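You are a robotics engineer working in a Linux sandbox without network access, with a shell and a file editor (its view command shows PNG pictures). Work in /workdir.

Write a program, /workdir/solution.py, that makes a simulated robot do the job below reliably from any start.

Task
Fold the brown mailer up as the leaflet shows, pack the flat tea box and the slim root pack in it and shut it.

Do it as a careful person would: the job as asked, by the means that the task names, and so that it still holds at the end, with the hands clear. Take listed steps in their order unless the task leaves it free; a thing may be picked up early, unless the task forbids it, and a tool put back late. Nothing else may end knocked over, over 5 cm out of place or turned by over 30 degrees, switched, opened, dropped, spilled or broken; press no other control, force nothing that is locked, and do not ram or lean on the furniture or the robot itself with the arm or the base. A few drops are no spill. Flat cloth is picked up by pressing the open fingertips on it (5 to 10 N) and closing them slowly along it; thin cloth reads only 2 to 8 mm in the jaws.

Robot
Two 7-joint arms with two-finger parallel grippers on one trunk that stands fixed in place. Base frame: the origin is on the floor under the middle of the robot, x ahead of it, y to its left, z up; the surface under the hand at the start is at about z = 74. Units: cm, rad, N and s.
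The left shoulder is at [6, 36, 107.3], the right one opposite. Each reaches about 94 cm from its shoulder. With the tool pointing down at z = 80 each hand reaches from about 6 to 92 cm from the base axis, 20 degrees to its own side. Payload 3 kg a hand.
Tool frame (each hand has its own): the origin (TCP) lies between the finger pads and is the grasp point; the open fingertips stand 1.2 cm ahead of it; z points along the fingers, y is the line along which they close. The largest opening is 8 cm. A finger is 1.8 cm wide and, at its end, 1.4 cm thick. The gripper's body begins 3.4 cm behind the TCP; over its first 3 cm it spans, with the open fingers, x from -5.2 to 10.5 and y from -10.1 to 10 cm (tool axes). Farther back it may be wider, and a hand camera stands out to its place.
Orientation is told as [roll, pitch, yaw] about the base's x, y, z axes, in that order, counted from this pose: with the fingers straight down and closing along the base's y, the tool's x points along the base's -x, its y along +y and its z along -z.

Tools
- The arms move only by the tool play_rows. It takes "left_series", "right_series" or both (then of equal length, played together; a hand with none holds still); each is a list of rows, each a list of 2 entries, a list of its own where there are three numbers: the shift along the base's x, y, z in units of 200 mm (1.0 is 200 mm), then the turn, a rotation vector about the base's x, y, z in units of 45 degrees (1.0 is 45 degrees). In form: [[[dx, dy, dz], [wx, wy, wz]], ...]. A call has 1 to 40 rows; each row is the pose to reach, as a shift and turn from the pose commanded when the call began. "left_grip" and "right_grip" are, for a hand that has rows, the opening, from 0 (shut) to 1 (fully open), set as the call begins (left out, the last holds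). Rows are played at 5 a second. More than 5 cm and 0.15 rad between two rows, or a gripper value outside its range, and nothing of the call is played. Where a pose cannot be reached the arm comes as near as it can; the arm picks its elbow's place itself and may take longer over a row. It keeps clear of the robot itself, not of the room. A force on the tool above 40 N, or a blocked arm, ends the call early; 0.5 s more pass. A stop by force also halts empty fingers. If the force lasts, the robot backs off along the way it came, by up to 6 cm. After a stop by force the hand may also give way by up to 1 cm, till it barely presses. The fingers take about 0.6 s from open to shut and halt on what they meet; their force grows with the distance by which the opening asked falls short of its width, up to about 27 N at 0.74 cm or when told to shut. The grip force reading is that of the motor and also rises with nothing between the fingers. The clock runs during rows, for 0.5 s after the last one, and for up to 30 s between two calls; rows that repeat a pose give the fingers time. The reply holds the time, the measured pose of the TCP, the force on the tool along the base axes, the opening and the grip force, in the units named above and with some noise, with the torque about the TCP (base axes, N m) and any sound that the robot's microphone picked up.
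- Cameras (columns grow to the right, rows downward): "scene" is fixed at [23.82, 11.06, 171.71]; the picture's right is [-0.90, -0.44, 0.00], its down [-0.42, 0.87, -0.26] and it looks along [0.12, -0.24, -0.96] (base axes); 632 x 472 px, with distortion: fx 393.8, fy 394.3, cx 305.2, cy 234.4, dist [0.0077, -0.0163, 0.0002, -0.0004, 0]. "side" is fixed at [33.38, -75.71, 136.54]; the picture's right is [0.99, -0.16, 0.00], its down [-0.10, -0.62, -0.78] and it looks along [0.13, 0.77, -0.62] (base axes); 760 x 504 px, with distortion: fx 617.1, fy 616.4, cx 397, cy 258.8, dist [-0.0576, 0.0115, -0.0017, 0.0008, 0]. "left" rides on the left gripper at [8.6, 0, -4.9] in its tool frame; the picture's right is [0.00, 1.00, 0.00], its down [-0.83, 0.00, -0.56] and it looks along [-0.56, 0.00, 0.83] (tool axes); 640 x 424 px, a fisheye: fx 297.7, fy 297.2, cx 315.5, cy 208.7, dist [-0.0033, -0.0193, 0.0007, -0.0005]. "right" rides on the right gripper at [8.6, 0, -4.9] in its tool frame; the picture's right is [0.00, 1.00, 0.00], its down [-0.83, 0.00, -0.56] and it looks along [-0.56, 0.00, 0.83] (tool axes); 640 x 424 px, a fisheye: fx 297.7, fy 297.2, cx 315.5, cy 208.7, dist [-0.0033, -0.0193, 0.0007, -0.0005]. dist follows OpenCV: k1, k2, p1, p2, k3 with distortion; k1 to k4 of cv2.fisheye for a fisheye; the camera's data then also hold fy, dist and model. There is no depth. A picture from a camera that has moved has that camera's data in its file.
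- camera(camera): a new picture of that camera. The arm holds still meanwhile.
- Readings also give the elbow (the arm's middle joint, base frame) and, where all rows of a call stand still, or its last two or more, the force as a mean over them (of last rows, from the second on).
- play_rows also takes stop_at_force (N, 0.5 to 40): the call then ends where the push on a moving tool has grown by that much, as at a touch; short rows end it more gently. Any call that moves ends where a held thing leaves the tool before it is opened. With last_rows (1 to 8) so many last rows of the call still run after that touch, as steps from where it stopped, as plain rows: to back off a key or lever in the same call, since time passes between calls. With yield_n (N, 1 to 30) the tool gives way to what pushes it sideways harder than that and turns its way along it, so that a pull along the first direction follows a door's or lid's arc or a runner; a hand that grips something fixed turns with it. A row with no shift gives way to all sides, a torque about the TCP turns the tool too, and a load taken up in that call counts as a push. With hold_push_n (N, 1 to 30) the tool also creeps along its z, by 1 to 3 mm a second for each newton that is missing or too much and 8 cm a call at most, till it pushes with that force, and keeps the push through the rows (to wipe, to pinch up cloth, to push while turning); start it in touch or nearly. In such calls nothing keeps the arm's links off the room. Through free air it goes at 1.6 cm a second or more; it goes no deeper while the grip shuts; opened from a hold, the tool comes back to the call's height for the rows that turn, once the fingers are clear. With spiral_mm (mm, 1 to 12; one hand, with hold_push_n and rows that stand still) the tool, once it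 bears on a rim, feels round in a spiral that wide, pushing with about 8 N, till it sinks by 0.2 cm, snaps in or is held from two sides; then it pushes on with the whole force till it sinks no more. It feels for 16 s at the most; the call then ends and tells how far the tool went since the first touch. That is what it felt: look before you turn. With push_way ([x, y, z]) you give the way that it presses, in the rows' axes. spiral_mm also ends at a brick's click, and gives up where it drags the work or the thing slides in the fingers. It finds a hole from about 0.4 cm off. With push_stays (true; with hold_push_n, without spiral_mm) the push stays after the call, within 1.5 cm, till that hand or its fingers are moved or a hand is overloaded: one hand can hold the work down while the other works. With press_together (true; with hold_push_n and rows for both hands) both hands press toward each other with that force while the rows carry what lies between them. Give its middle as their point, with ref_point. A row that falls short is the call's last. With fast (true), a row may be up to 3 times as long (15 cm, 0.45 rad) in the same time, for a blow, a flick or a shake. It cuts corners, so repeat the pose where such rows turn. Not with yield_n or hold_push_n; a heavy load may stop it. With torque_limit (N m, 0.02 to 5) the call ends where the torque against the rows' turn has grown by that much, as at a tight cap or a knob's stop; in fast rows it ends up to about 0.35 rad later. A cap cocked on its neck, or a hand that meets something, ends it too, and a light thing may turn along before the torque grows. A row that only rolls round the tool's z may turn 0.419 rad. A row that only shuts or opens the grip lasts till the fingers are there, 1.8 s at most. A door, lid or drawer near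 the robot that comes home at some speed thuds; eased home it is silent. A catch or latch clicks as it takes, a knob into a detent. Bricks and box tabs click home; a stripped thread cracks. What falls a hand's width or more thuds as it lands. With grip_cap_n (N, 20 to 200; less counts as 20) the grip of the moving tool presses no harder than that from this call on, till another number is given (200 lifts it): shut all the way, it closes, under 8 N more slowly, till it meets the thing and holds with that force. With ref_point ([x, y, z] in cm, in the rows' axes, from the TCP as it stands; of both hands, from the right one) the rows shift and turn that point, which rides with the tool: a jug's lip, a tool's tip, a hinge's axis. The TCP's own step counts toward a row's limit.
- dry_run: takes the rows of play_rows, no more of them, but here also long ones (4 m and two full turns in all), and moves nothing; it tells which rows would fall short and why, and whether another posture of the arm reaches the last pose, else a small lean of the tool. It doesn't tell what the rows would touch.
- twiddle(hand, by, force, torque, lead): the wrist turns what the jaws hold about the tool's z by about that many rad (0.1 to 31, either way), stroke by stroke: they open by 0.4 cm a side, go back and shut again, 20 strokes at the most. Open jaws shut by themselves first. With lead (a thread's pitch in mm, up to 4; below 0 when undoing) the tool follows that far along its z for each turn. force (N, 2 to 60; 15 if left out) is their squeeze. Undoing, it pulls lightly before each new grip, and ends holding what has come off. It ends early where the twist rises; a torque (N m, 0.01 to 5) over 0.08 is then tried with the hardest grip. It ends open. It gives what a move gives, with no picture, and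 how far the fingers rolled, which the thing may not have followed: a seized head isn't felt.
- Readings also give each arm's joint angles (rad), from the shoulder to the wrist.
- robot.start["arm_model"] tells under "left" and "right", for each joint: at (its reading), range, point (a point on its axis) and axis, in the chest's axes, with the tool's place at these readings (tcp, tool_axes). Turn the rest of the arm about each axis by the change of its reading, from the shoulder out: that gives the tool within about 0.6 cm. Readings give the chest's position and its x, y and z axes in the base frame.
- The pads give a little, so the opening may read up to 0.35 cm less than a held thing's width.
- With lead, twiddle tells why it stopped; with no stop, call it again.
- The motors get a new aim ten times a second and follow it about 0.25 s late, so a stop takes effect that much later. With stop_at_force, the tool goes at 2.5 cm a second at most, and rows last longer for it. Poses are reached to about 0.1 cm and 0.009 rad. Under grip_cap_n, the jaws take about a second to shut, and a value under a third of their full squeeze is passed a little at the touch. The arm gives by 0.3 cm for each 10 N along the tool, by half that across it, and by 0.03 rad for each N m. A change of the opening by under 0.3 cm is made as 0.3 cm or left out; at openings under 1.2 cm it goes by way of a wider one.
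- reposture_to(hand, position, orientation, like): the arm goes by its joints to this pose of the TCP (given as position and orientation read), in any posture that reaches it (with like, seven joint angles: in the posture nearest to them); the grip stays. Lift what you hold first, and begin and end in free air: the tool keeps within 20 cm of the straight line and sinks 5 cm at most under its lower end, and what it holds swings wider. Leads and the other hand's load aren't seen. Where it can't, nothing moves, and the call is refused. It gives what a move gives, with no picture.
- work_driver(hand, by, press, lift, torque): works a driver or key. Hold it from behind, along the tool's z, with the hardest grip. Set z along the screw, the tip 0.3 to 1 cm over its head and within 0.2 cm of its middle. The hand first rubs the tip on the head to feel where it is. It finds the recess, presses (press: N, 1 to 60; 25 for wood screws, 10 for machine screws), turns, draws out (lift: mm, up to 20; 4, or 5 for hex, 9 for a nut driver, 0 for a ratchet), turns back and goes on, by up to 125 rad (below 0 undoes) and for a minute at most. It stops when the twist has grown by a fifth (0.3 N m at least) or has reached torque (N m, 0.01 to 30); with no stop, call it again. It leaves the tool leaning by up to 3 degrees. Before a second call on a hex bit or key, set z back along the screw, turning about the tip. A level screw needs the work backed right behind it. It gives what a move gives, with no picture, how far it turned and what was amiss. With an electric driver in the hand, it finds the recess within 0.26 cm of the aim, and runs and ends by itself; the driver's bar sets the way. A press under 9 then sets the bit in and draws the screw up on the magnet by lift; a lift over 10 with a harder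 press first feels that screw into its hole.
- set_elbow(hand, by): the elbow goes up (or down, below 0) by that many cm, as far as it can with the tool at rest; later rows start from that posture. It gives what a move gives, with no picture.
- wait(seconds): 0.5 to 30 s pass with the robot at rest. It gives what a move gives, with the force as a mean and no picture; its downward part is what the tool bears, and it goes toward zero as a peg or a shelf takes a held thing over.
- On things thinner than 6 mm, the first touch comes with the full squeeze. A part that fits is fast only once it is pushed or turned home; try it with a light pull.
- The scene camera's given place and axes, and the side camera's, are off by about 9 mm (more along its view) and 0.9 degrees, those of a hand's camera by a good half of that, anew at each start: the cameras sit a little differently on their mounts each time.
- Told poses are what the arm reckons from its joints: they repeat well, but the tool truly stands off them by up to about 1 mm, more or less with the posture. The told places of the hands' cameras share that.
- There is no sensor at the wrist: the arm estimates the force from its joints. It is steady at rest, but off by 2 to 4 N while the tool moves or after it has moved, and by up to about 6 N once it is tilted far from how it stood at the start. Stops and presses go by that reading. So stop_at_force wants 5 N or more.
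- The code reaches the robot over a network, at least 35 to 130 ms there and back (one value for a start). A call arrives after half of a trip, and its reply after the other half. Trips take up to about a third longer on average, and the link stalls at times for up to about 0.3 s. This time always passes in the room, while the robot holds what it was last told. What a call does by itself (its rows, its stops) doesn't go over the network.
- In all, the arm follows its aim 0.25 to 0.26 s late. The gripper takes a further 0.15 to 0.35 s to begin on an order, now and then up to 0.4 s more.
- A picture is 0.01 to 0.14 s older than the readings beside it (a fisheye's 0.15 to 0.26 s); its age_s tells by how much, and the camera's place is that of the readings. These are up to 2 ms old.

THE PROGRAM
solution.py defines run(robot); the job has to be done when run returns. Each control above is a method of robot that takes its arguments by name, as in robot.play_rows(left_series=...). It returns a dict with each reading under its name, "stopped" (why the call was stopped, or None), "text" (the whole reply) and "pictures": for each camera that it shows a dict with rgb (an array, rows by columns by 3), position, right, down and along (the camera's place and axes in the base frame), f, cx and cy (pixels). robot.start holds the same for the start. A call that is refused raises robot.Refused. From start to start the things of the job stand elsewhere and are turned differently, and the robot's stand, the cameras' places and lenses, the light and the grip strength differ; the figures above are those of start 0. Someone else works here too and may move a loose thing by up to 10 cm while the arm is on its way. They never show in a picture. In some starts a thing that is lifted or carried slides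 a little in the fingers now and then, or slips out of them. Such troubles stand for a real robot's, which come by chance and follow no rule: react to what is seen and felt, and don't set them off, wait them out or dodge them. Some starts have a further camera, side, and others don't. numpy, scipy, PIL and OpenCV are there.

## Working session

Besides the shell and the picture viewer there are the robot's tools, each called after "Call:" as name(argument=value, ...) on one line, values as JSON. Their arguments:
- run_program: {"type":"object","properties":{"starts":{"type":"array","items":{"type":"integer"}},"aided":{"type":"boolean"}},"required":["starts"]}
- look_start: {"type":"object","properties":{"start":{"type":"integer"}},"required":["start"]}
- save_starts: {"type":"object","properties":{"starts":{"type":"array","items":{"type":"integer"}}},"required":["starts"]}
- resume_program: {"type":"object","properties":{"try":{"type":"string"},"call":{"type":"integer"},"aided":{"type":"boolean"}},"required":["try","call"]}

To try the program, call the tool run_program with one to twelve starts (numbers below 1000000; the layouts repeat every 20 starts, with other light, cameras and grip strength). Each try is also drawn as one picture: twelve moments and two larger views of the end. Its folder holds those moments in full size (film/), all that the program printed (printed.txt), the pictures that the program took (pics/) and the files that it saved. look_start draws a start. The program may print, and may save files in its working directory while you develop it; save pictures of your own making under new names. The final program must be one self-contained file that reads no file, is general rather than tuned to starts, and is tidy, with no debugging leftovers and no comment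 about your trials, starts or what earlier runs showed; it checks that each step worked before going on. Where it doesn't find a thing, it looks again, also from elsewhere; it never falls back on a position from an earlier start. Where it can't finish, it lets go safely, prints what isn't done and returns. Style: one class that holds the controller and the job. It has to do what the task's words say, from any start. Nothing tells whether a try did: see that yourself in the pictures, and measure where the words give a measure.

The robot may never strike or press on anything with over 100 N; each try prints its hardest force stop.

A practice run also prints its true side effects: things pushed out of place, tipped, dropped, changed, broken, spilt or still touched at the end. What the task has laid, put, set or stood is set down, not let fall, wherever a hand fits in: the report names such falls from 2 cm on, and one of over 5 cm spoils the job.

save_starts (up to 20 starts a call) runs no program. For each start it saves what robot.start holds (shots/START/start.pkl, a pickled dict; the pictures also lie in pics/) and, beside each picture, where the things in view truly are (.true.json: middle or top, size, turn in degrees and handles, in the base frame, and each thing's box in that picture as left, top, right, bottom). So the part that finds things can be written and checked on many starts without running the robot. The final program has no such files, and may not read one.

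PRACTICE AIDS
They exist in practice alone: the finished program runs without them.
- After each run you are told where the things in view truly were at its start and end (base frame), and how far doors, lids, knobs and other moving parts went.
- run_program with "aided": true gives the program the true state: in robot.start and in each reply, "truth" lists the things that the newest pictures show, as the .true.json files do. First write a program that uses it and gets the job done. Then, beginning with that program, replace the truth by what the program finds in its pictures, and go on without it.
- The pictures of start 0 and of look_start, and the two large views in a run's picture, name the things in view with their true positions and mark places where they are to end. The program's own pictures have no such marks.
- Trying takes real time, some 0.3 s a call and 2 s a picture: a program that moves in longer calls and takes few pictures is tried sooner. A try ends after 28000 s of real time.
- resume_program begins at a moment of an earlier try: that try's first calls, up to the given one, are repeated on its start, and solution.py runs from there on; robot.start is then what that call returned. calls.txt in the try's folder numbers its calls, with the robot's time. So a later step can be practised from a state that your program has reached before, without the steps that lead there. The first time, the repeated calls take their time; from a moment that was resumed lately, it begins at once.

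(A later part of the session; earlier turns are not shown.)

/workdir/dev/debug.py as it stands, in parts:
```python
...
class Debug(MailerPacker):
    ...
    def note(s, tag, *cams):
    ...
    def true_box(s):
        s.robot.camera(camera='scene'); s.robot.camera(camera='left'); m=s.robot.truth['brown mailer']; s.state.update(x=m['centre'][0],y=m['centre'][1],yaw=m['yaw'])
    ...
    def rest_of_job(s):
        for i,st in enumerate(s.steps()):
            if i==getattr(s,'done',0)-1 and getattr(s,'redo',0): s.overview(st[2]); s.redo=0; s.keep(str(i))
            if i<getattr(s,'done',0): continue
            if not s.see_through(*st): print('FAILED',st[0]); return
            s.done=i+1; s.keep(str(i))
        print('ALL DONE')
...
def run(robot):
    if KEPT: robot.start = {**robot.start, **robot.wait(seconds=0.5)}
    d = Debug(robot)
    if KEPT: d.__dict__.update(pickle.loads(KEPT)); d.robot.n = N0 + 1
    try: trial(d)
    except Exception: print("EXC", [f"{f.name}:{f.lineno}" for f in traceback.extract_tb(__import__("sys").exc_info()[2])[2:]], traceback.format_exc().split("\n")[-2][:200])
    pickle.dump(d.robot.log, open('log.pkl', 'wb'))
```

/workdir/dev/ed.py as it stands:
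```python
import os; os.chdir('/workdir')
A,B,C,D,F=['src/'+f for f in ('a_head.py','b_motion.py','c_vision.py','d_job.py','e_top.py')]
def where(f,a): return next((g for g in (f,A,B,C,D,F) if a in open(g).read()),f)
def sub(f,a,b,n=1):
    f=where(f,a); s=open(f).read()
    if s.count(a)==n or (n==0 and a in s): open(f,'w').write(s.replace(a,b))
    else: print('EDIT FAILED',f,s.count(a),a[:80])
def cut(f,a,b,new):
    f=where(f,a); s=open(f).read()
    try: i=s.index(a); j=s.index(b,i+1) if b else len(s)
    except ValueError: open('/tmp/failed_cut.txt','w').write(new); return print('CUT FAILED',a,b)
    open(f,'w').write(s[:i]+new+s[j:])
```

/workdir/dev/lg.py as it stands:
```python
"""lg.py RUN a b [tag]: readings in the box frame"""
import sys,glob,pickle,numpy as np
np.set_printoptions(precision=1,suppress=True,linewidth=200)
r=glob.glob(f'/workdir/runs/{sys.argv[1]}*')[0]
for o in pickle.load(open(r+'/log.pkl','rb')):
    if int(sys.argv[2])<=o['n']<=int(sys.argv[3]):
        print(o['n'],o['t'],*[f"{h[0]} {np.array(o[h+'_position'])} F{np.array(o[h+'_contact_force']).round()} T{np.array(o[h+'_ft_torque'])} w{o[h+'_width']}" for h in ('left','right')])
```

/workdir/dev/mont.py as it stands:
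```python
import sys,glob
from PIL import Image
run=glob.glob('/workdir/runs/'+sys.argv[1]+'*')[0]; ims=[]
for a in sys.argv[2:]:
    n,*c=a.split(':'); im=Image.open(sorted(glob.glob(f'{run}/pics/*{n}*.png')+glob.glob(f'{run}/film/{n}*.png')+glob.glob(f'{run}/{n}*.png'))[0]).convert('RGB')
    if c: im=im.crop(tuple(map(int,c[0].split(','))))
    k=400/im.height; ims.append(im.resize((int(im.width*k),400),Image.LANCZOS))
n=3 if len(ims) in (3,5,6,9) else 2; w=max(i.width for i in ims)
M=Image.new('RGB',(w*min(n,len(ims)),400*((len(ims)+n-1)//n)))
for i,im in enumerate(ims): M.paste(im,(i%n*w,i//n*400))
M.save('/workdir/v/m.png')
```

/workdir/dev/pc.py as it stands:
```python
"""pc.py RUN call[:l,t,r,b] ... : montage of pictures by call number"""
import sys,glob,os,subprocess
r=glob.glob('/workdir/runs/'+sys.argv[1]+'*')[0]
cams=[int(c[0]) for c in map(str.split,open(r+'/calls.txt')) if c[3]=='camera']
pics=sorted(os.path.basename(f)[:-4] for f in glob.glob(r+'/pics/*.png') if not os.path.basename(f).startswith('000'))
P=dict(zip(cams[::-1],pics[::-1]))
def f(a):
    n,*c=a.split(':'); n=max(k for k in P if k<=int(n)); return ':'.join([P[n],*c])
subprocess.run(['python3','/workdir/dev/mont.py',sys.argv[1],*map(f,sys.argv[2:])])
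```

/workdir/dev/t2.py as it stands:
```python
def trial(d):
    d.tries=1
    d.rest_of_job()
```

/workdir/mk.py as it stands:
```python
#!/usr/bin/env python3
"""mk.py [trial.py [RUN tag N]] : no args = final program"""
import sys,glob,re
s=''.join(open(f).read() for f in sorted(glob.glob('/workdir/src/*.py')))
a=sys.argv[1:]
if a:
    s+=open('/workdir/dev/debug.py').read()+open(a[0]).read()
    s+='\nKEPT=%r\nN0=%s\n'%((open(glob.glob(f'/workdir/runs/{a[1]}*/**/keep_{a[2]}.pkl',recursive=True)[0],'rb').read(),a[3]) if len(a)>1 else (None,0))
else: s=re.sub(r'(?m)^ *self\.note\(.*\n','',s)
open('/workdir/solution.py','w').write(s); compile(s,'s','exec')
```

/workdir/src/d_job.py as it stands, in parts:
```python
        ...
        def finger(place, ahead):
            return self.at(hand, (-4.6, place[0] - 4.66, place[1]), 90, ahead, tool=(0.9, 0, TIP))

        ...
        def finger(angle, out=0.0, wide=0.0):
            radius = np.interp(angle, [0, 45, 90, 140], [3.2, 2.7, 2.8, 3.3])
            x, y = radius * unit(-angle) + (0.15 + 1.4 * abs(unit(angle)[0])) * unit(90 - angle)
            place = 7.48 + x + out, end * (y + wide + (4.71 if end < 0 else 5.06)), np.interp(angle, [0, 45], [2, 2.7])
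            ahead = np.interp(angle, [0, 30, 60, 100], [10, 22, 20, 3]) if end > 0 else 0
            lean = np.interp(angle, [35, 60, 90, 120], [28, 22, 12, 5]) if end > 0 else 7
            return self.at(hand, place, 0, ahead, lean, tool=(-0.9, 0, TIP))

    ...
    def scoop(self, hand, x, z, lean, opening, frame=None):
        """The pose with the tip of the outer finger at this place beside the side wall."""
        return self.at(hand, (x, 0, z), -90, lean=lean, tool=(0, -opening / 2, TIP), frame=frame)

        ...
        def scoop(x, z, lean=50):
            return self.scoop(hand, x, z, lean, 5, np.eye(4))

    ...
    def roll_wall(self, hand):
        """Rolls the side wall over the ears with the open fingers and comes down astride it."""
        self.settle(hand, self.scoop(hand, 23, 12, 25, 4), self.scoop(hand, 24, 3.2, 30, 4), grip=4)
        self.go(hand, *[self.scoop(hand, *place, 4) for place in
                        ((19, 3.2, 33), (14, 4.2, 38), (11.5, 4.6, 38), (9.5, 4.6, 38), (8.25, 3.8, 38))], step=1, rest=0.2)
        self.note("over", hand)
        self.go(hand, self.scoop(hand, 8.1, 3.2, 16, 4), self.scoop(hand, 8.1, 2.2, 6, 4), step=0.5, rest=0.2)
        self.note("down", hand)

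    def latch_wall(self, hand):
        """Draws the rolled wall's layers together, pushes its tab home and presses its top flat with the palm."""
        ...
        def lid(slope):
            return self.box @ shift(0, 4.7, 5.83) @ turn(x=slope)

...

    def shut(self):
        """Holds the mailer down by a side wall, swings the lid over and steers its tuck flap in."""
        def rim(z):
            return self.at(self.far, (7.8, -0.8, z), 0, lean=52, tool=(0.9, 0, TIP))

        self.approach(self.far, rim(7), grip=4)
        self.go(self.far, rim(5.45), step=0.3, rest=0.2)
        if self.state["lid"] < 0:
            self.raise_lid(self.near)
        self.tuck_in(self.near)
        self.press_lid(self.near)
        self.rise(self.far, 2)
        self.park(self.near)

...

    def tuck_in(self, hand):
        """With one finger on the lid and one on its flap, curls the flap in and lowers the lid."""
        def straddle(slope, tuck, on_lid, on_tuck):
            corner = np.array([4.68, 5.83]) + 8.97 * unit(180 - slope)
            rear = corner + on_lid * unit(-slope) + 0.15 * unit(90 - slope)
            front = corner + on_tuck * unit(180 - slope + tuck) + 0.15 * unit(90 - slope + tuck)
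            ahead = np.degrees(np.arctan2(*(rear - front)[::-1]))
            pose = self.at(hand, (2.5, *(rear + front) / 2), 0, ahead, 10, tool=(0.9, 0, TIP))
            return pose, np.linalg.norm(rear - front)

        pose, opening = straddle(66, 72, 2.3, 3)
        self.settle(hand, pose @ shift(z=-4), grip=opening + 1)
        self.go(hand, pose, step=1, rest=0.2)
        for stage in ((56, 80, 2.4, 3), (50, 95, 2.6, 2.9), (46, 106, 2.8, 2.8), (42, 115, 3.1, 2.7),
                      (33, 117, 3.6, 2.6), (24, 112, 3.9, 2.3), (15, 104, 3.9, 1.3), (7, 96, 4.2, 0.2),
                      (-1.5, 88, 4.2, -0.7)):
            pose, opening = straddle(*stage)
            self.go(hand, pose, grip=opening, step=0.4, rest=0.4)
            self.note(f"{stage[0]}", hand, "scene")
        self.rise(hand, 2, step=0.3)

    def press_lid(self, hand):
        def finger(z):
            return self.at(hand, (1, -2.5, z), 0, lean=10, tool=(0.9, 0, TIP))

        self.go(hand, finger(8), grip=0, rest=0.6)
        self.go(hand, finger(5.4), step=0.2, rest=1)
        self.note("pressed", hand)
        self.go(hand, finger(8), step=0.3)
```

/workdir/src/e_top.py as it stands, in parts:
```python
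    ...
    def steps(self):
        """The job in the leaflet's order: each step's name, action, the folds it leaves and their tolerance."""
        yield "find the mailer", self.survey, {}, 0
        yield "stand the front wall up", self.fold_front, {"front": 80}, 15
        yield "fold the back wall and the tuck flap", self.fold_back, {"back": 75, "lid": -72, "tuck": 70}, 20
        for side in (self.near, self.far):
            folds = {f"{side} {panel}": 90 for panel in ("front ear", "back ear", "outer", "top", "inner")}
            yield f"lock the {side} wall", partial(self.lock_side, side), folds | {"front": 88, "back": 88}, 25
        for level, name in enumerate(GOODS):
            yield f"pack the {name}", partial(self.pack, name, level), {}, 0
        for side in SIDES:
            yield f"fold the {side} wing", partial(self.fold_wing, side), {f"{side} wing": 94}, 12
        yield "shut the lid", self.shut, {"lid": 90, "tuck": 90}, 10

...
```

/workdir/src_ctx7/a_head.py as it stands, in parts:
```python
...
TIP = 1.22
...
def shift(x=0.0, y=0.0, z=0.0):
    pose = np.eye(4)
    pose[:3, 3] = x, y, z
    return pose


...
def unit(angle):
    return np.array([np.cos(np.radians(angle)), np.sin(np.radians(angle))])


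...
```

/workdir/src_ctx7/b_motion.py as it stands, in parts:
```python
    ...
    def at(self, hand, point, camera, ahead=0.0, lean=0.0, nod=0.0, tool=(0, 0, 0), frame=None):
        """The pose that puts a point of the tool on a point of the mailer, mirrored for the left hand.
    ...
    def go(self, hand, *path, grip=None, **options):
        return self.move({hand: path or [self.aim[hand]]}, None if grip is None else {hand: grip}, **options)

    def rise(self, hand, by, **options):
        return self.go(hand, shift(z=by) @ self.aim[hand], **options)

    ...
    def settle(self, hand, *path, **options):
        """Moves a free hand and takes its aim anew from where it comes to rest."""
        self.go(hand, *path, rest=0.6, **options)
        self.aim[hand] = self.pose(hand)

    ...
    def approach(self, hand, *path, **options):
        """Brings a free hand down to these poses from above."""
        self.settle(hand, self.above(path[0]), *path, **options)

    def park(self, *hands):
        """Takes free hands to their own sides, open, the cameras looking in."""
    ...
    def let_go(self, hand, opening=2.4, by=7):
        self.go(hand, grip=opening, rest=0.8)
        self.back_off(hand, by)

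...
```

Call:
resume_program(try="071_start19", call=231, aided=true)

```text
start 19: the program ran to its end; ended at 504 s after 37 calls; force stops 2, the hardest at 50 N; side effects: none; picture: runs/074_start19/film.png
truly, at the start (base frame, cm): brown mailer middle [55.5, -10.2, 74.1], turned -55.0 degrees; flat tea box middle [56.5, -32.2, 74.8], turned 123.0 degrees; brown mailer inside top [55.8, -9.9, 74.3], turned -55.0 degrees; slim root pack middle [53.4, 23.9, 74.8], turned -94.0 degrees; brown mailer left lid wing middle [62.7, 5.5, 74.1], turned to 0.0 degrees (shut 90.0, open 0.0); brown mailer right front ear middle [54.8, -22.2, 74.1], turned to -0.0 degrees (shut 90.0, open 0.0); brown mailer left back ear middle [56.1, 1.8, 74.1], turned to 0.0 degrees (shut 90.0, open 0.0); brown mailer left inner wall middle [45.8, 3.8, 74.1], turned to -0.0 degrees (shut 90.0, open 0.0); muslin middle [61.8, -46.2, 75.8], its own corners [[71.0, -47.9, 74.5], [67.2, -41.1, 74.1], [54.2, -39.3, 74.1], [58.2, -55.7, 74.1]], 23% lying open; brown mailer left wall top middle [47.6, 1.3, 74.1], turned to -0.0 degrees (shut 90.0, open 0.0); brown mailer right wall top middle [63.4, -21.6, 74.1], turned to -0.0 degrees (shut 90.0, open 0.0); brown mailer right inner wall middle [65.1, -24.1, 74.1], turned to -0.0 degrees (shut 90.0, open 0.0); brown mailer front wall middle [49.3, -14.4, 74.1], turned to 0.0 degrees (shut 90.0, open 0.0); brown mailer right outer wall middle [61.6, -19.0, 74.1], turned to -0.0 degrees (shut 90.0, open 0.0); brown mailer left outer wall middle [49.4, -1.4, 74.1], turned to -0.0 degrees (shut 90.0, open 0.0); brown mailer tuck flap middle [73.4, 2.2, 74.1], turned to -0.0 degrees (shut 90.0, open 0.0)
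truly, at the end (base frame, cm): brown mailer middle [45.8, -0.3, 74.1], turned -92.0 degrees; flat tea box middle [56.5, -32.2, 74.8], turned 123.0 degrees; brown mailer inside top [46.2, -0.3, 74.3], turned -92.0 degrees; slim root pack middle [47.9, 28.2, 74.8], turned -153.0 degrees; muslin middle [61.8, -46.2, 75.8], its own corners [[71.0, -47.9, 74.5], [67.2, -41.1, 74.1], [54.2, -39.3, 74.1], [58.2, -55.7, 74.1]], 23% lying open; folded yellow t-shirt middle [61.5, 53.6, 76.9], turned -92.0 degrees; folded yellow t-shirt middle [63.2, 54.0, 74.9], turned -94.0 degrees; brown mailer left wall top middle [46.3, 11.0, 79.0], turned to 55.4 degrees (shut 90.0, open 0.0); basket middle [47.3, -66.4, 76.5], turned -93.0 degrees; brown mailer right lid wing middle [54.6, -9.4, 81.0], turned to 0.0 degrees (shut 90.0, open 0.0); brown mailer left inner wall middle [46.2, 8.3, 80.3], turned to 50.6 degrees (shut 90.0, open 0.0); brown mailer left lid wing middle [55.3, 8.1, 80.9], turned to -1.5 degrees (shut 90.0, open 0.0); brown mailer right wall top middle [45.5, -7.8, 79.9], turned to 89.0 degrees (shut 90.0, open 0.0); brown mailer left outer wall middle [46.2, 9.3, 76.4], turned to 51.5 degrees (shut 90.0, open 0.0); brown mailer right outer wall middle [45.5, -8.1, 77.0], turned to 89.5 degrees (shut 90.0, open 0.0); brown mailer right back ear middle [48.2, -7.9, 76.9], turned to 89.4 degrees (shut 90.0, open 0.0)
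truly, parts that move: brown mailer left lid wing turns from 90 (shut) to 0 (open) degrees: 0 at the start, -1.5 to 0 on the way, -1.5 at the end; brown mailer right front ear turns from 90 (shut) to 0 (open) degrees: -0 at the start, -4.4 to 156.6 on the way, 89.4 at the end; brown mailer left back ear turns from 90 (shut) to 0 (open) degrees: 0 at the start, -9.7 to 153.2 on the way, 86.7 at the end; brown mailer left inner wall turns from 90 (shut) to 0 (open) degrees: -0 at the start, -0 to 90 on the way, 50.6 at the end; brown mailer left wall top turns from 90 (shut) to 0 (open) degrees: -0 at the start, -3.3 to 99.4 on the way, 55.4 at the end; brown mailer right wall top turns from 90 (shut) to 0 (open) degrees: -0 at the start, -2.5 to 98.9 on the way, 89 at the end; brown mailer right inner wall turns from 90 (shut) to 0 (open) degrees: -0 at the start, -0 to 108.9 on the way, 90.3 at the end; brown mailer front wall turns from 90 (shut) to 0 (open) degrees: 0 at the start, 0 to 136.8 on the way, 89.4 at the end
lock the left wall: an arm was held up
lock the left wall: an arm was held up
EXC ['rest_of_job:1144', 'see_through:1139', 'see_through:1062', 'attempt:1044', 'act:1137'] ValueError: no retry lock the left wall
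```

```bash
cd /workdir && dev/nt 074_start19
```

```text
237 measured 2 0.004 89 88 -74 71 90 90 52 86 90 b90 Lo52 Lp55 Li51
 >> 242 456.8 ['stopped in row 18 (left hand): the force on the tool passed its limit at 50 N (the readings are from after the stop)
lock the left wall: an arm was held up
243 trouble l-74 Lfe88 Lbe88 Lo76
252 measured 2 0.003 89 88 -74 71 91 90 52 84 90 Lfe86 Lo52
 >> 257 488.8 ['stopped in row 18 (left hand): the force on the tool passed its limit at 47 N (the readings are from after the stop)
lock the left wall: an arm was held up
258 trouble Lfe88 Lo78 Fl(-4,2,6)
268 measured 2 0.004 89 88 -74 71 90 90 52 85 90 Lfe86 Lo52
EXC ['rest_of_job:1144', 'see_through:1139', 'see_through:1062', 'attempt:1044', 'act:1137'] ValueError: no retry lock the left wall
```

```bash
cd /workdir && python3 dev/lg.py 074_start19 241 242; python3 dev/lg.py 074_start19 257 257; ls runs/074_start19/film | tr '\n' ' '; cat > dev/t8.py <<'E'
def trial(d):
    d.true_box(); d.state.update(x=45.8,y=d.state['y'])
    hand='left'
    d.go(hand, *[d.scoop(hand, *p, 4) for p in ((19, 3.2, 33), (14, 4.2, 38))],step=1)
    for p in ((12.5,4.4,38),(11.5, 4.6, 38),(10.5,4.6,38), (9.8, 4.6, 38)):
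        d.go(hand,d.scoop(hand,*p,4),step=0.5,rest=0.4); d.note(str(p),hand)
E
./mk.py dev/t8.py 071_start19 3 241
```

```text
241 452.7 l [46.8 23.  79.2] F[2. 2. 0.] T[-0.3  0.  -0.1] w4.01 r [40.9 -4.2 78.8] F[-1. -2. -1.] T[ 0.1  0.  -0.1] w0.31
242 456.8 l [46.4  8.2 81.8] F[2. 3. 4.] T[ 0.1  0.1 -0. ] w3.98 r [40.9 -4.5 78.9] F[ 0. -1.  0.] T[-0.1  0.1  0. ] w0.31
257 488.8 l [46.4  8.1 82. ] F[3. 4. 6.] T[-0.1 -0.2 -0.1] w3.64 r [40.9 -4.5 78.8] F[-1. -4.  1.] T[ 0.1 -0.1 -0.1] w0.31
00_0s.png 01_26s.png 02_53s.png 03_84s.png 04_115s.png 05_151s.png 06_188s.png 07_244s.png 08_313s.png 09_391s.png 10_457s.png 11_504s.png 
```

Call:
resume_program(try="074_start19", call=241, aided=true)

```text
start 19: the program ran to its end; ended at 458 s after 4 calls; force stops 1, the hardest at 47 N; side effects: parcel front is still touched; order pack is still touched; picture: runs/075_start19/film.png
truly, at the start (base frame, cm): brown mailer middle [55.5, -10.2, 74.1], turned -55.0 degrees; flat tea box middle [56.5, -32.2, 74.8], turned 123.0 degrees; brown mailer inside top [55.8, -9.9, 74.3], turned -55.0 degrees; slim root pack middle [53.4, 23.9, 74.8], turned -94.0 degrees; brown mailer left lid wing middle [62.7, 5.5, 74.1], turned to 0.0 degrees (shut 90.0, open 0.0); brown mailer right front ear middle [54.8, -22.2, 74.1], turned to -0.0 degrees (shut 90.0, open 0.0); brown mailer left back ear middle [56.1, 1.8, 74.1], turned to 0.0 degrees (shut 90.0, open 0.0); brown mailer left inner wall middle [45.8, 3.8, 74.1], turned to -0.0 degrees (shut 90.0, open 0.0); muslin middle [61.8, -46.2, 75.8], its own corners [[71.0, -47.9, 74.5], [67.2, -41.1, 74.1], [54.2, -39.3, 74.1], [58.2, -55.7, 74.1]], 23% lying open; brown mailer left wall top middle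 [47.6, 1.3, 74.1], turned to -0.0 degrees (shut 90.0, open 0.0); brown mailer right wall top middle [63.4, -21.6, 74.1], turned to -0.0 degrees (shut 90.0, open 0.0); brown mailer right inner wall middle [65.1, -24.1, 74.1], turned to -0.0 degrees (shut 90.0, open 0.0); brown mailer front wall middle [49.3, -14.4, 74.1], turned to 0.0 degrees (shut 90.0, open 0.0); brown mailer right outer wall middle [61.6, -19.0, 74.1], turned to -0.0 degrees (shut 90.0, open 0.0); brown mailer left outer wall middle [49.4, -1.4, 74.1], turned to -0.0 degrees (shut 90.0, open 0.0); brown mailer tuck flap middle [73.4, 2.2, 74.1], turned to -0.0 degrees (shut 90.0, open 0.0)
truly, at the end (base frame, cm): brown mailer middle [45.7, 0.0, 74.2], turned -92.0 degrees; flat tea box middle [56.5, -32.2, 74.8], turned 123.0 degrees; brown mailer inside top [46.1, 0.0, 74.3], turned -92.0 degrees; slim root pack middle [47.4, 27.2, 74.8], turned -151.0 degrees; brown mailer front wall middle [41.0, 0.1, 77.0], turned to 89.1 degrees (shut 90.0, open 0.0); brown mailer right inner wall middle [45.4, -7.2, 77.1], turned to 90.3 degrees (shut 90.0, open 0.0); brown mailer right wall top middle [45.4, -7.5, 79.9], turned to 89.0 degrees (shut 90.0, open 0.0); brown mailer right outer wall middle [45.4, -7.9, 77.1], turned to 89.5 degrees (shut 90.0, open 0.0); brown mailer left wall top middle [46.1, 11.3, 79.0], turned to 55.4 degrees (shut 90.0, open 0.0); brown mailer left outer wall middle [46.0, 9.6, 76.4], turned to 51.3 degrees (shut 90.0, open 0.0); brown mailer back wall middle [50.4, -0.2, 77.1], turned to 88.8 degrees (shut 90.0, open 0.0); brown mailer left inner wall middle [46.0, 8.6, 80.3], turned to 50.7 degrees (shut 90.0, open 0.0); brown mailer left front ear middle [43.2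, 7.7, 76.9], turned to 85.7 degrees (shut 90.0, open 0.0); brown mailer right lid wing middle [54.4, -9.1, 81.0], turned to 0.0 degrees (shut 90.0, open 0.0); brown mailer left lid wing middle [55.1, 8.4, 81.0], turned to -1.5 degrees (shut 90.0, open 0.0); brown mailer lid middle [54.8, -0.3, 81.0], turned to -74.3 degrees (shut 90.0, open 0.0)
truly, parts that move: brown mailer left lid wing turns from 90 (shut) to 0 (open) degrees: 0 at the start, -1.5 to 0 on the way, -1.5 at the end; brown mailer right front ear turns from 90 (shut) to 0 (open) degrees: -0 at the start, -0 to -0 on the way, -0 at the end; brown mailer left back ear turns from 90 (shut) to 0 (open) degrees: 0 at the start, 0 to 86.7 on the way, 86.6 at the end; brown mailer left inner wall turns from 90 (shut) to 0 (open) degrees: -0 at the start, -0 to 50.7 on the way, 50.7 at the end; brown mailer left wall top turns from 90 (shut) to 0 (open) degrees: -0 at the start, -0 to 55.4 on the way, 55.4 at the end; brown mailer right wall top turns from 90 (shut) to 0 (open) degrees: -0 at the start, -0 to 89 on the way, 89 at the end; brown mailer right inner wall turns from 90 (shut) to 0 (open) degrees: -0 at the start, -0 to 90.3 on the way, 90.3 at the end; brown mailer front wall turns from 90 (shut) to 0 (open) degrees: 0 at the start, 0 to 89.1 on the way, 89.1 at the end
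EXC ['go:184', 'move:177'] RuntimeError: an arm was held up
```

```bash
cd /workdir && dev/nt 075_start19; python3 dev/pc.py 075_start19 247 249 251 253
```

```text
 >> 245 458.4 ['stopped in row 7 (left hand): the force on the tool passed its limit at 47 N (the readings are from after the stop)
EXC ['go:184', 'move:177'] RuntimeError: an arm was held up
```

View /workdir/v/m.png

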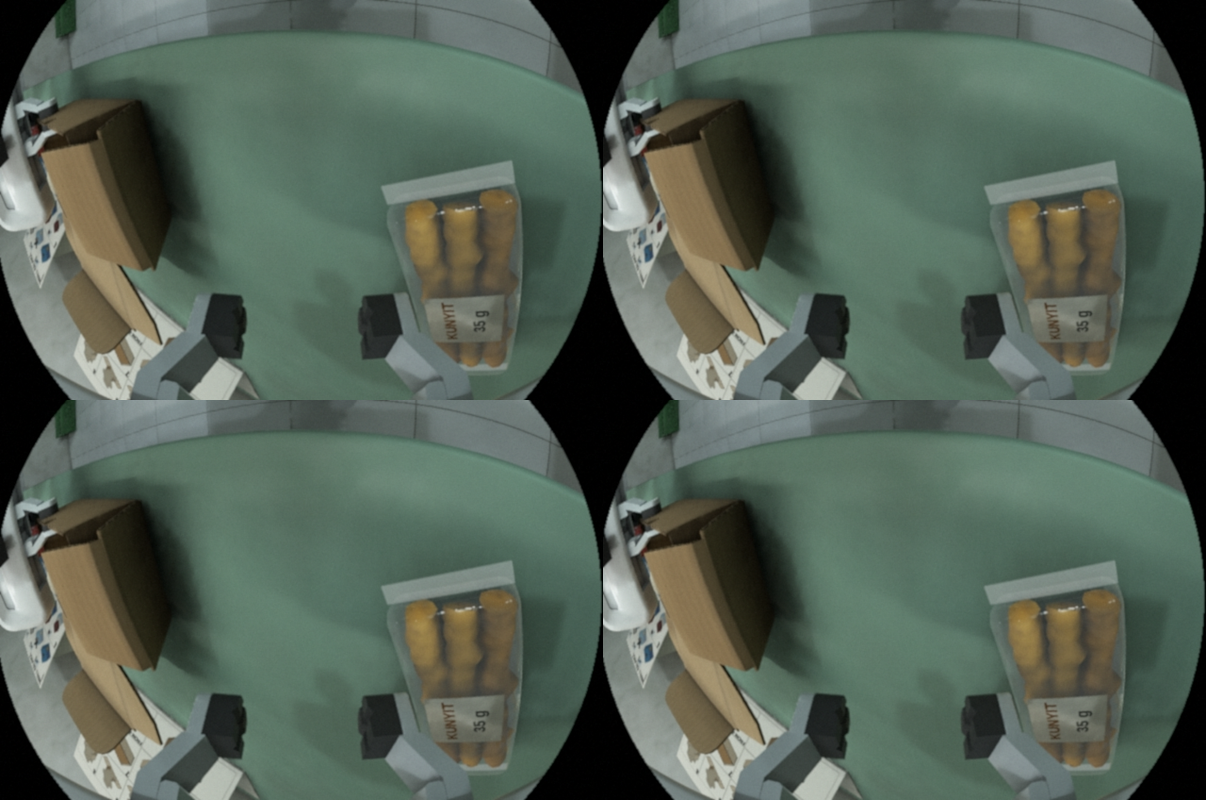

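```bash
cd /workdir && sed -i 's/d.robot.n = N0 + 1$/d.robot.n = N0 + 1; d.aim = {h: d.pose(h) for h in SIDES}/' dev/debug.py && sed -i 's/; d.state.update(x=45.8.*//' dev/t8.py && ./mk.py dev/t8.py 071_start19 3 241
```

```text
(no output)
```

Call:
resume_program(try="074_start19", call=241, aided=true)

```text
start 19: the program ran to its end; ended at 464 s after 12 calls; force stops 0; side effects: parcel front is still touched; parcel left side is still touched; picture: runs/076_start19/film.png
truly, at the start (base frame, cm): brown mailer middle [55.5, -10.2, 74.1], turned -55.0 degrees; flat tea box middle [56.5, -32.2, 74.8], turned 123.0 degrees; brown mailer inside top [55.8, -9.9, 74.3], turned -55.0 degrees; slim root pack middle [53.4, 23.9, 74.8], turned -94.0 degrees; brown mailer left lid wing middle [62.7, 5.5, 74.1], turned to 0.0 degrees (shut 90.0, open 0.0); brown mailer right front ear middle [54.8, -22.2, 74.1], turned to -0.0 degrees (shut 90.0, open 0.0); brown mailer left back ear middle [56.1, 1.8, 74.1], turned to 0.0 degrees (shut 90.0, open 0.0); brown mailer left inner wall middle [45.8, 3.8, 74.1], turned to -0.0 degrees (shut 90.0, open 0.0); muslin middle [61.8, -46.2, 75.8], its own corners [[71.0, -47.9, 74.5], [67.2, -41.1, 74.1], [54.2, -39.3, 74.1], [58.2, -55.7, 74.1]], 23% lying open; brown mailer left wall top middle [47.6, 1.3, 74.1], turned to -0.0 degrees (shut 90.0, open 0.0); brown mailer right wall top middle [63.4, -21.6, 74.1], turned to -0.0 degrees (shut 90.0, open 0.0); brown mailer right inner wall middle [65.1, -24.1, 74.1], turned to -0.0 degrees (shut 90.0, open 0.0); brown mailer front wall middle [49.3, -14.4, 74.1], turned to 0.0 degrees (shut 90.0, open 0.0); brown mailer right outer wall middle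 [61.6, -19.0, 74.1], turned to -0.0 degrees (shut 90.0, open 0.0); brown mailer left outer wall middle [49.4, -1.4, 74.1], turned to -0.0 degrees (shut 90.0, open 0.0); brown mailer tuck flap middle [73.4, 2.2, 74.1], turned to -0.0 degrees (shut 90.0, open 0.0)
truly, at the end (base frame, cm): brown mailer middle [45.8, -0.1, 74.2], turned -92.0 degrees; flat tea box middle [56.5, -32.2, 74.8], turned 123.0 degrees; brown mailer inside top [46.2, -0.1, 74.3], turned -92.0 degrees; slim root pack middle [47.9, 28.2, 74.8], turned -153.0 degrees; brown mailer left wall top middle [46.2, 10.0, 79.6], turned to 55.4 degrees (shut 90.0, open 0.0); brown mailer left inner wall middle [46.0, 7.1, 80.3], turned to 50.7 degrees (shut 90.0, open 0.0); brown mailer left outer wall middle [46.1, 8.9, 76.8], turned to 65.2 degrees (shut 90.0, open 0.0); brown mailer front wall middle [41.1, 0.1, 77.0], turned to 89.1 degrees (shut 90.0, open 0.0); brown mailer left front ear middle [43.4, 7.6, 76.9], turned to 86.8 degrees (shut 90.0, open 0.0); brown mailer right inner wall middle [45.5, -7.2, 77.1], turned to 90.3 degrees (shut 90.0, open 0.0); brown mailer right wall top middle [45.5, -7.6, 79.9], turned to 89.0 degrees (shut 90.0, open 0.0); brown mailer right outer wall middle [45.5, -7.9, 77.1], turned to 89.5 degrees (shut 90.0, open 0.0); brown mailer right back ear middle [48.2, -7.7, 76.9], turned to 89.4 degrees (shut 90.0, open 0.0); brown mailer left lid wing middle [55.2, 8.3, 80.9], turned to -1.5 degrees (shut 90.0, open 0.0); brown mailer back wall middle [50.5, -0.3, 77.0], turned to 88.8 degrees (shut 90.0, open 0.0); brown mailer lid middle [54.9, -0.4, 81.0], turned to -74.4 degrees (shut 90.0, open 0.0)
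truly, parts that move: brown mailer left lid wing turns from 90 (shut) to 0 (open) degrees: 0 at the start, -1.5 to 0 on the way, -1.5 at the end; brown mailer right front ear turns from 90 (shut) to 0 (open) degrees: -0 at the start, -0 to -0 on the way, -0 at the end; brown mailer left back ear turns from 90 (shut) to 0 (open) degrees: 0 at the start, 0 to 0 on the way, 0 at the end; brown mailer left inner wall turns from 90 (shut) to 0 (open) degrees: -0 at the start, -0 to 50.7 on the way, 50.7 at the end; brown mailer left wall top turns from 90 (shut) to 0 (open) degrees: -0 at the start, -0 to 55.4 on the way, 55.4 at the end; brown mailer right wall top turns from 90 (shut) to 0 (open) degrees: -0 at the start, -0 to 89 on the way, 89 at the end; brown mailer right inner wall turns from 90 (shut) to 0 (open) degrees: -0 at the start, -0 to 90.3 on the way, 90.3 at the end; brown mailer front wall turns from 90 (shut) to 0 (open) degrees: 0 at the start, 0 to 89.1 on the way, 89.1 at the end
```

```bash
cd /workdir && dev/nt 076_start19; python3 dev/pc.py 076_start19 247:0,0,450,424 249:0,0,450,424 251:0,0,450,424
```

```text
247 (12.5, 4.4, 38) l-74 Lfe86 Lo51 Lp55 Li51
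249 (11.5, 4.6, 38)
251 (10.5, 4.6, 38) Lo58 Fl(-9,-1,9)
253 (9.8, 4.6, 38) Lo65 Fl(-11,-1,18)
```

View /workdir/v/m.png

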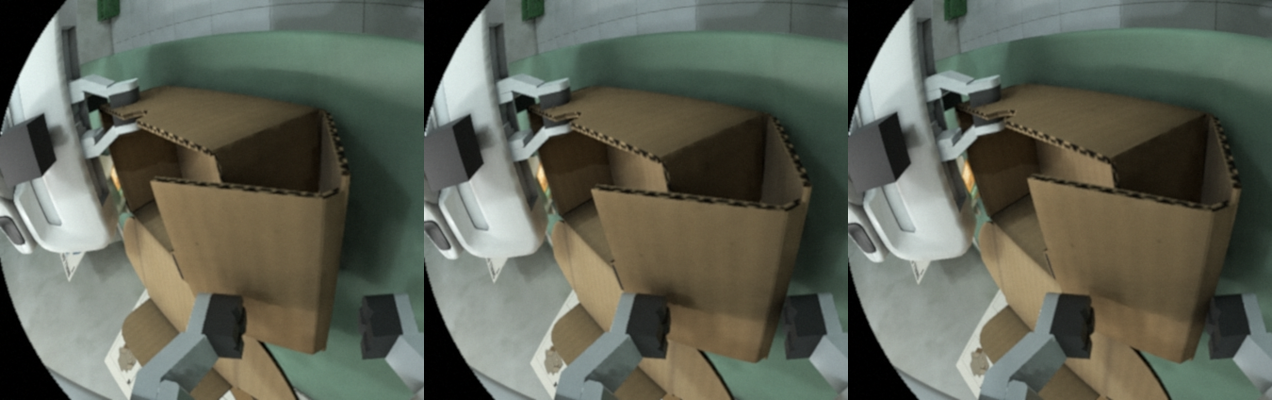

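```bash
cd /workdir && cat > /tmp/e.py <<'E'
exec(open('/workdir/dev/ed.py').read())
cut(D,'        self.settle(hand, self.scoop(hand, 23, 12, 25, 4)','        self.note("down"','''        self.settle(hand, self.scoop(hand, 23, 12, 25, 5), self.scoop(hand, 24, 3.2, 30, 5), grip=5)
        sweep = (19.5, 3.2, 33), (14.8, 3.6, 38), (12.3, 3.95, 38), (10.3, 3.95, 38), (9.05, 3.2, 38)
        self.go(hand, *[self.scoop(hand, *place, 5) for place in sweep], step=1, rest=0.2)
        self.note("over", hand)
        descent = (8.25, 3.8, 38), (8.1, 3.2, 16), (8.1, 2.2, 6)
        self.go(hand, *[self.scoop(hand, *place, 4) for place in descent], grip=4, step=0.5, rest=0.2)
''')
E
python3 /tmp/e.py; cat > dev/t8.py <<'E'
def trial(d):
    d.true_box(); hand='left'; d.clicked=False; d.tries=1
    d.roll_wall(hand); d.latch_wall(hand); d.let_go('right',2.2); d.park(hand)
    assert d.clicked
    d.done=5; d.redo=1; d.rest_of_job()
E
./mk.py dev/t8.py 071_start19 3 241
```

```text
(no output)
```

Call:
resume_program(try="074_start19", call=241, aided=true)

```text
start 19: the program ran to its end; ended at 775 s after 190 calls; force stops 0; side effects: none; picture: runs/077_start19/film.png
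truly, at the start (base frame, cm): brown mailer middle [55.5, -10.2, 74.1], turned -55.0 degrees; flat tea box middle [56.5, -32.2, 74.8], turned 123.0 degrees; brown mailer inside top [55.8, -9.9, 74.3], turned -55.0 degrees; slim root pack middle [53.4, 23.9, 74.8], turned -94.0 degrees; brown mailer left lid wing middle [62.7, 5.5, 74.1], turned to 0.0 degrees (shut 90.0, open 0.0); brown mailer right front ear middle [54.8, -22.2, 74.1], turned to -0.0 degrees (shut 90.0, open 0.0); brown mailer left back ear middle [56.1, 1.8, 74.1], turned to 0.0 degrees (shut 90.0, open 0.0); brown mailer left inner wall middle [45.8, 3.8, 74.1], turned to -0.0 degrees (shut 90.0, open 0.0); muslin middle [61.8, -46.2, 75.8], its own corners [[71.0, -47.9, 74.5], [67.2, -41.1, 74.1], [54.2, -39.3, 74.1], [58.2, -55.7, 74.1]], 23% lying open; brown mailer left wall top middle [47.6, 1.3, 74.1], turned to -0.0 degrees (shut 90.0, open 0.0); brown mailer right wall top middle [63.4, -21.6, 74.1], turned to -0.0 degrees (shut 90.0, open 0.0); brown mailer right inner wall middle [65.1, -24.1, 74.1], turned to -0.0 degrees (shut 90.0, open 0.0); brown mailer front wall middle [49.3, -14.4, 74.1], turned to 0.0 degrees (shut 90.0, open 0.0); brown mailer right outer wall middle [61.6, -19.0, 74.1], turned to -0.0 degrees (shut 90.0, open 0.0); brown mailer left outer wall middle [49.4, -1.4, 74.1], turned to -0.0 degrees (shut 90.0, open 0.0); brown mailer tuck flap middle [73.4, 2.2, 74.1], turned to -0.0 degrees (shut 90.0, open 0.0)
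truly, at the end (base frame, cm): brown mailer middle [45.8, -0.4, 74.1], turned -94.0 degrees; flat tea box middle [45.8, -0.5, 75.1], turned 84.0 degrees; brown mailer inside top [46.2, -0.4, 74.3], turned -94.0 degrees; muslin middle [61.8, -46.2, 75.8], its own corners [[71.0, -47.9, 74.5], [67.2, -41.1, 74.1], [54.2, -39.3, 74.1], [58.2, -55.7, 74.1]], 23% lying open; folded yellow t-shirt middle [61.5, 53.6, 76.9], turned -92.0 degrees; folded yellow t-shirt middle [63.2, 54.0, 74.9], turned -94.0 degrees; basket middle [47.3, -66.4, 76.5], turned -93.0 degrees; brown mailer right wall top middle [45.2, -7.9, 79.9], turned to 88.9 degrees (shut 90.0, open 0.0); brown mailer left wall top middle [46.3, 7.1, 79.8], turned to 90.6 degrees (shut 90.0, open 0.0); brown mailer right outer wall middle [45.2, -8.2, 77.0], turned to 89.5 degrees (shut 90.0, open 0.0); brown mailer left outer wall middle [46.3, 7.5, 77.0], turned to 89.5 degrees (shut 90.0, open 0.0); brown mailer right inner wall middle [45.2, -7.5, 77.1], turned to 90.4 degrees (shut 90.0, open 0.0); brown mailer right lid wing middle [45.4, -7.0, 77.6], turned to 91.5 degrees (shut 90.0, open 0.0); brown mailer left inner wall middle [46.3, 6.8, 77.1], turned to 88.7 degrees (shut 90.0, open 0.0); brown mailer left lid wing middle [46.4, 6.2, 77.6], turned to 93.6 degrees (shut 90.0, open 0.0); steel platter middle [64.8, -67.3, 75.2], turned -93.0 degrees
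truly, parts that move: brown mailer left lid wing turns from 90 (shut) to 0 (open) degrees: 0 at the start, -1.5 to 161.7 on the way, 93.6 at the end; brown mailer right front ear turns from 90 (shut) to 0 (open) degrees: -0 at the start, -0 to 89.4 on the way, 89.4 at the end; brown mailer left back ear turns from 90 (shut) to 0 (open) degrees: 0 at the start, 0 to 89.4 on the way, 89.4 at the end; brown mailer left inner wall turns from 90 (shut) to 0 (open) degrees: -0 at the start, -0 to 107.2 on the way, 88.7 at the end; brown mailer left wall top turns from 90 (shut) to 0 (open) degrees: -0 at the start, -0 to 90.7 on the way, 90.6 at the end; brown mailer right wall top turns from 90 (shut) to 0 (open) degrees: -0 at the start, -0 to 89 on the way, 88.9 at the end; brown mailer right inner wall turns from 90 (shut) to 0 (open) degrees: -0 at the start, -0 to 90.4 on the way, 90.4 at the end; brown mailer front wall turns from 90 (shut) to 0 (open) degrees: 0 at the start, 0 to 89.9 on the way, 89.4 at the end
ALL DONE
```

```bash
cd /workdir && dev/nt 077_start19
```

```text
247 over l-74 Lfe87 Lbe87 Lo71 Lp56 Li51
249 down Lfe89 Lbe89 Lo86 Lp74 Li66
251 2.2 1.9 2.24 77.18 Lo89 Lp84 Li79
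 >> 252 467.8 ['stopped in row 5 (left hand): the held thing left the tool
253 1.5 1.9 1.02 77.21 Lp78 Li102
255 0 2 0.95 77.15 Lp80
 >> 256 470.8 ['heard: click']
257 0.6 2 0.95 77.15
259 0.6 1.15 0.95 76.78 Li99 Fl(-4,-2,11)
261 2 1.6 2.04 76.78
263 2 0.9 2.04 76.56 Lo90 Lp90 Li90 Fl(-2,-1,12)
274 measured 2 0.005 89 89 -74 71 90 89 88 82 90
KEEP 4 274 495.5
276 tea box 0.92 56.5 -32.25 123
278 tea box 0.97 56.5 -32.0 123
280 track 0.90 [ 0.2 -0. 0. ] tea(31.9,11.9,0.8,35,t0) roo(-28.1,1.1,0.8,-61,t0)
284 track 0.89 [0.2 0. 0. ] tea(0.2,0.0,8.7,-1,t0)
286 low 4.83 tilt1 tea(0.2,0.1,2.9,-1,t1)
299 measured 2 0.008 90 88 -72 69 tea(0.2,0.1,1.1,0,t0)
299 track 0.79 [-0. 0.2 2. ]
303 measured 2 0.006 89 88 -73 71 f90 b90
KEEP 5 303 552.2
305 root pack 0.80 47.75 28.0 24
307 root pack 0.83 48.25 28.5 27
309 track 0.85 [ 0.4 -0. 0. ]
313 track 0.74 [0.4 0.2 0. ] roo(0.5,-0.0,8.9,-1,t0)
315 low 4.56 roo(0.6,0.0,2.9,-1,t0)
329 measured 2 0.006 90 89 -73 69
329 track 0.80 [0.8 0. 3.7]
333 measured 2 0.004 89 88 -73 71
KEEP 6 333 611.2
344 wing l-118 Lw162 roo(0.3,-0.7,2.8,2,t0)
347 rest l-75 Lw94
356 measured 2 0.005 90 89 -75 71 94 roo(0.1,-0.2,2.8,6,t0)
KEEP 7 356 658.2
367 wing l-118 Rw160 tea(-0.2,0.3,1.1,0,t0) roo(0.0,-0.4,3.1,9,t7) Fl(-5,-1,8)
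370 rest l-75 Rw93 Fl(-4,-1,8)
379 measured 2 0.006 89 89 -73 71 90 tea(0.2,0.1,1.1,-1,t0) roo(0.3,0.0,2.8,7,t0)
KEEP 8 379 706.1
386 flip e(0.28,-0.66,-4.5) l38 tea(0.5,-0.6,1.2,-6,t0) roo(0.6,-0.7,2.9,2,t0) Fl(-3,3,14)
389 rest e(0.28,-0.66,-4.5) l9 Fl(-3,3,13)
394 56 e(0.39,-0.76,-4.5) l26 t96 Fl(-3,3,14)
397 50 e(0.39,-0.76,-4.5) l33 t111 Fl(-3,3,13)
400 46 e(0.38,-0.66,-4.5) l38 t120 Fl(-3,3,14)
403 42 e(0.38,-0.66,-4.5) l41 t127 Fl(-3,3,14)
406 33 e(0.38,-0.66,-4.5) l50 Fl(-3,3,13)
409 24 e(0.38,-0.66,-4.5) l58 t124 Fl(-4,3,13)
412 15 e(0.38,-0.66,-4.5) l66 t120 Fl(-6,2,9) Fr(2,-2,10)
415 7 e(0.38,-0.46,-3.5) b88 l80 t98 Fl(-3,3,6) Fr(4,-4,11)
418 -1.5 e(0.48,-0.36,-2.5) l92 t88 tea(0.6,-0.3,1.1,-4,t0) roo(0.6,-0.4,2.8,4,t0) Fl(-4,2,10)
422 pressed e(0.47,-0.26,-2.5) b91 Fl(-4,3,9) Fr(1,-4,8)
431 measured 2 0.010 90 90 85 90 tea(0.2,0.1,1.1,-2,t0) roo(0.3,-0.0,2.8,6,t0)
KEEP 9 431 774.2
ALL DONE
```

```bash
cd /workdir && dev/nt 063_start14 flip 12; dev/nt 063_start7 flip 12; python3 dev/pc.py 077_start19 385 411 414 431:200,200,440,424
```

```text
322 flip l42 Fl(1,1,8)
325 rest l9 Fl(1,-0,8)
330 56 l32 t83 Fl(-1,0,8)
333 50 l40 t97 Fl(-1,0,8)
336 46 l44 t108 Fl(-1,0,8)
339 42 b93 l48 t115 Fl(-0,0,8)
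342 33 b91 l57 Fl(-0,1,8)
345 24 f90 l65 t111 Fl(-0,1,8)
348 15 l73 t102 Lw91 Fl(-0,1,8)
351 7 l82 t97 Fl(0,1,8)
354 -1.5 l92 t88 Fl(0,0,8)
358 pressed Fl(0,-1,8) Fr(4,-2,9)
367 measured 2 0.010 90 90 83 87
342 flip e(-0.38,-0.79,4.9) b91 l38 Rw92 Fr(0,-0,10)
345 rest e(-0.38,-0.79,4.9) l9 Fr(-0,-0,10)
350 56 e(-0.38,-0.79,4.9) l27 t97 Fr(2,-0,10)
353 50 e(-0.38,-0.79,4.9) l34 t111 Fr(2,0,10)
356 46 e(-0.38,-0.79,4.9) l39 t119 Fr(2,1,10)
359 42 e(-0.38,-0.69,4.9) l43 t127 Fr(2,1,10)
362 33 e(-0.38,-0.69,4.9) l52 Fr(2,1,10)
365 24 e(-0.38,-0.69,4.9) l60 Fr(2,1,8)
368 15 e(-0.38,-0.69,4.9) l66 t122 Fl(-3,-2,14) Fr(2,1,8)
371 7 e(-0.38,-0.69,3.9) b88 l75 t107 Fl(-2,-3,18) Fr(2,1,8)
374 -1.5 b90 l92 t88 Fl(-2,-3,7) Fr(3,1,10)
378 pressed e(-0.48,-0.19,1.9) Fl(-2,-1,10) Fr(1,1,8)
387 measured 2 0.007 89 90 85 86
```

View /workdir/v/m.png

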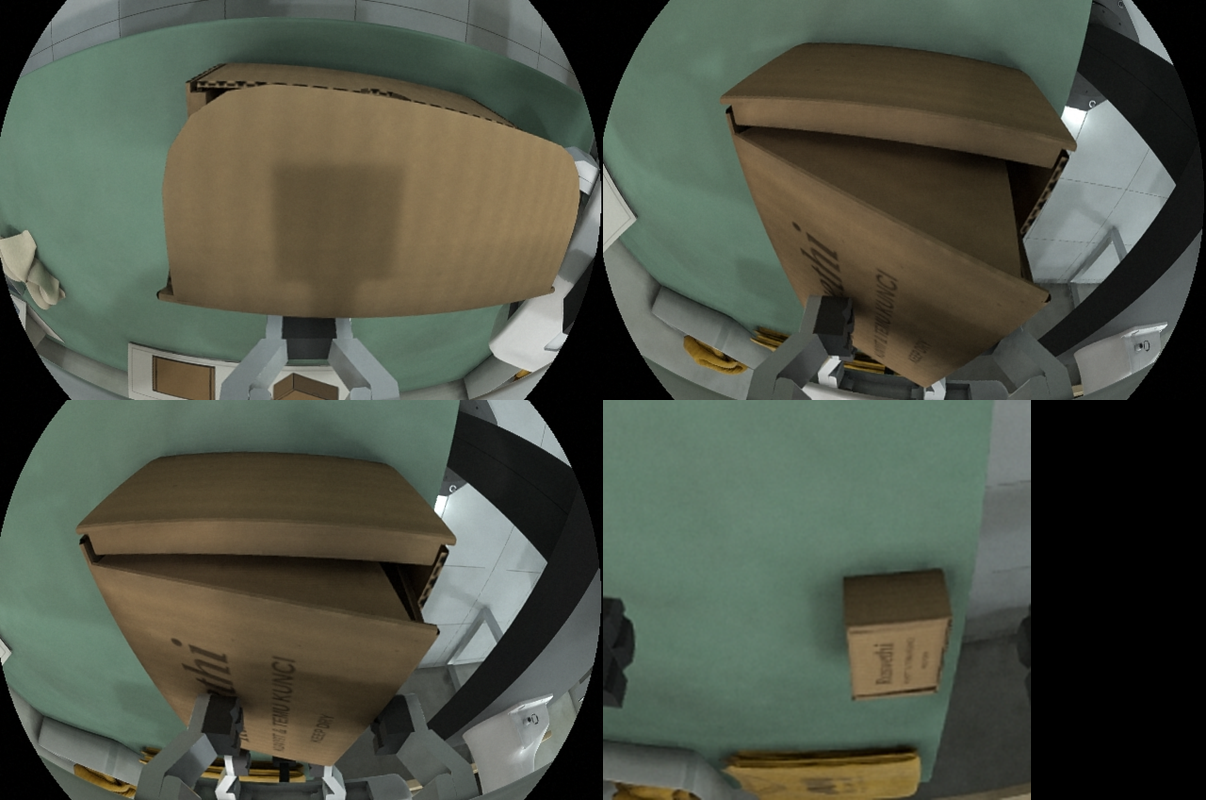

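```bash
cd /workdir && cat > /tmp/e.py <<'E'
exec(open('/workdir/dev/ed.py').read())
cut(D,'    def shut(','    def tuck_in(','''    def hold_rim(self, hand):
        """Holds the mailer down by a side wall's top, clear of the lid."""
        def rim(z):
            return self.at(hand, (7.8, -0.8, z), 0, lean=52, tool=(0.9, 0, TIP))

        self.approach(hand, rim(7), grip=4)
        self.go(hand, rim(5.45), step=0.3, rest=0.2)

    def raise_lid(self):
        """Lifts the lid by its end and pushes it well past upright."""
        def lifter(slope, out=0.0):
            by_end = slope < 60
            y, z = (9.15 + out) * unit(slope) if by_end else 7 * unit(slope) + 0.15 * unit(slope - 90)
            ahead = np.interp(slope, [70, 115], [-25, 0])
            return self.at(hand, (3, 4.7 + y, 5.83 + z), -90, ahead, tool=(0.9, 0, TIP - 2 * by_end))

        hand = self.near
        self.hold_rim(self.far)
        self.go(hand, lifter(5, 2.5) @ shift(z=-10), lifter(5, 2.5), grip=0)
        self.go(hand, *map(lifter, (*range(5, 111, 15), 120, 128, 135)), step=1, rest=4)
        self.note("flip", hand, "scene")
        self.go(hand, lifter(120), lifter(105), lifter(95), lifter(95) @ shift(z=-6), step=1)
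        self.note("rest", hand, "scene")
        self.rise(self.far, 2)
        self.park(hand)

''')
sub(D,'''        def straddle(slope, tuck, on_lid, on_tuck):
            corner = np.array([4.68, 5.83])''','''        def straddle(slope, tuck, on_lid, on_tuck, behind=0.0):
            corner = np.array([4.68 + behind, 5.83])''')
sub(D,'''        self.settle(hand, pose @ shift(z=-4), grip=opening + 1)
''','''        self.approach(hand, straddle(66, 72, 2.3, 3, 1.8)[0] @ shift(z=-4), grip=opening + 1)
''')
sub(D,'''        self.go(hand, finger(8), step=0.3)
''','''        self.go(hand, finger(8), step=0.3)

    def shut(self):
        self.hold_rim(self.far)
        self.tuck_in(self.near)
        self.press_lid(self.near)
        self.rise(self.far, 2)
        self.park(self.near)
''')
sub(F,'''        yield "shut the lid"''','''        yield "raise the lid", self.raise_lid, {"lid": 12}, 20
        yield "shut the lid"''')
E
python3 /tmp/e.py; sed -i 's/d.tries=1/d.tries=3/' dev/t2.py; ./mk.py dev/t2.py; python3 dev/post.py 2>&1 | grep -E "time|roll_wall|latch|lid|tuck|rim|shut|Error"
```

```text
time 808.7 calls 294
crease_lid:650 l lim x9 3:-0.00/2 7:-0.00/2 10:-0.00/2
crease_lid:650 r lim x12 0:-0.00/2 1:-0.00/2 2:-0.00/2
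roll_wall:770 r lim x1 9:0.09/2
roll_wall:773 r lim x1 9:0.08/2
hold_rim:976 l lim x1 16:0.10/2
```

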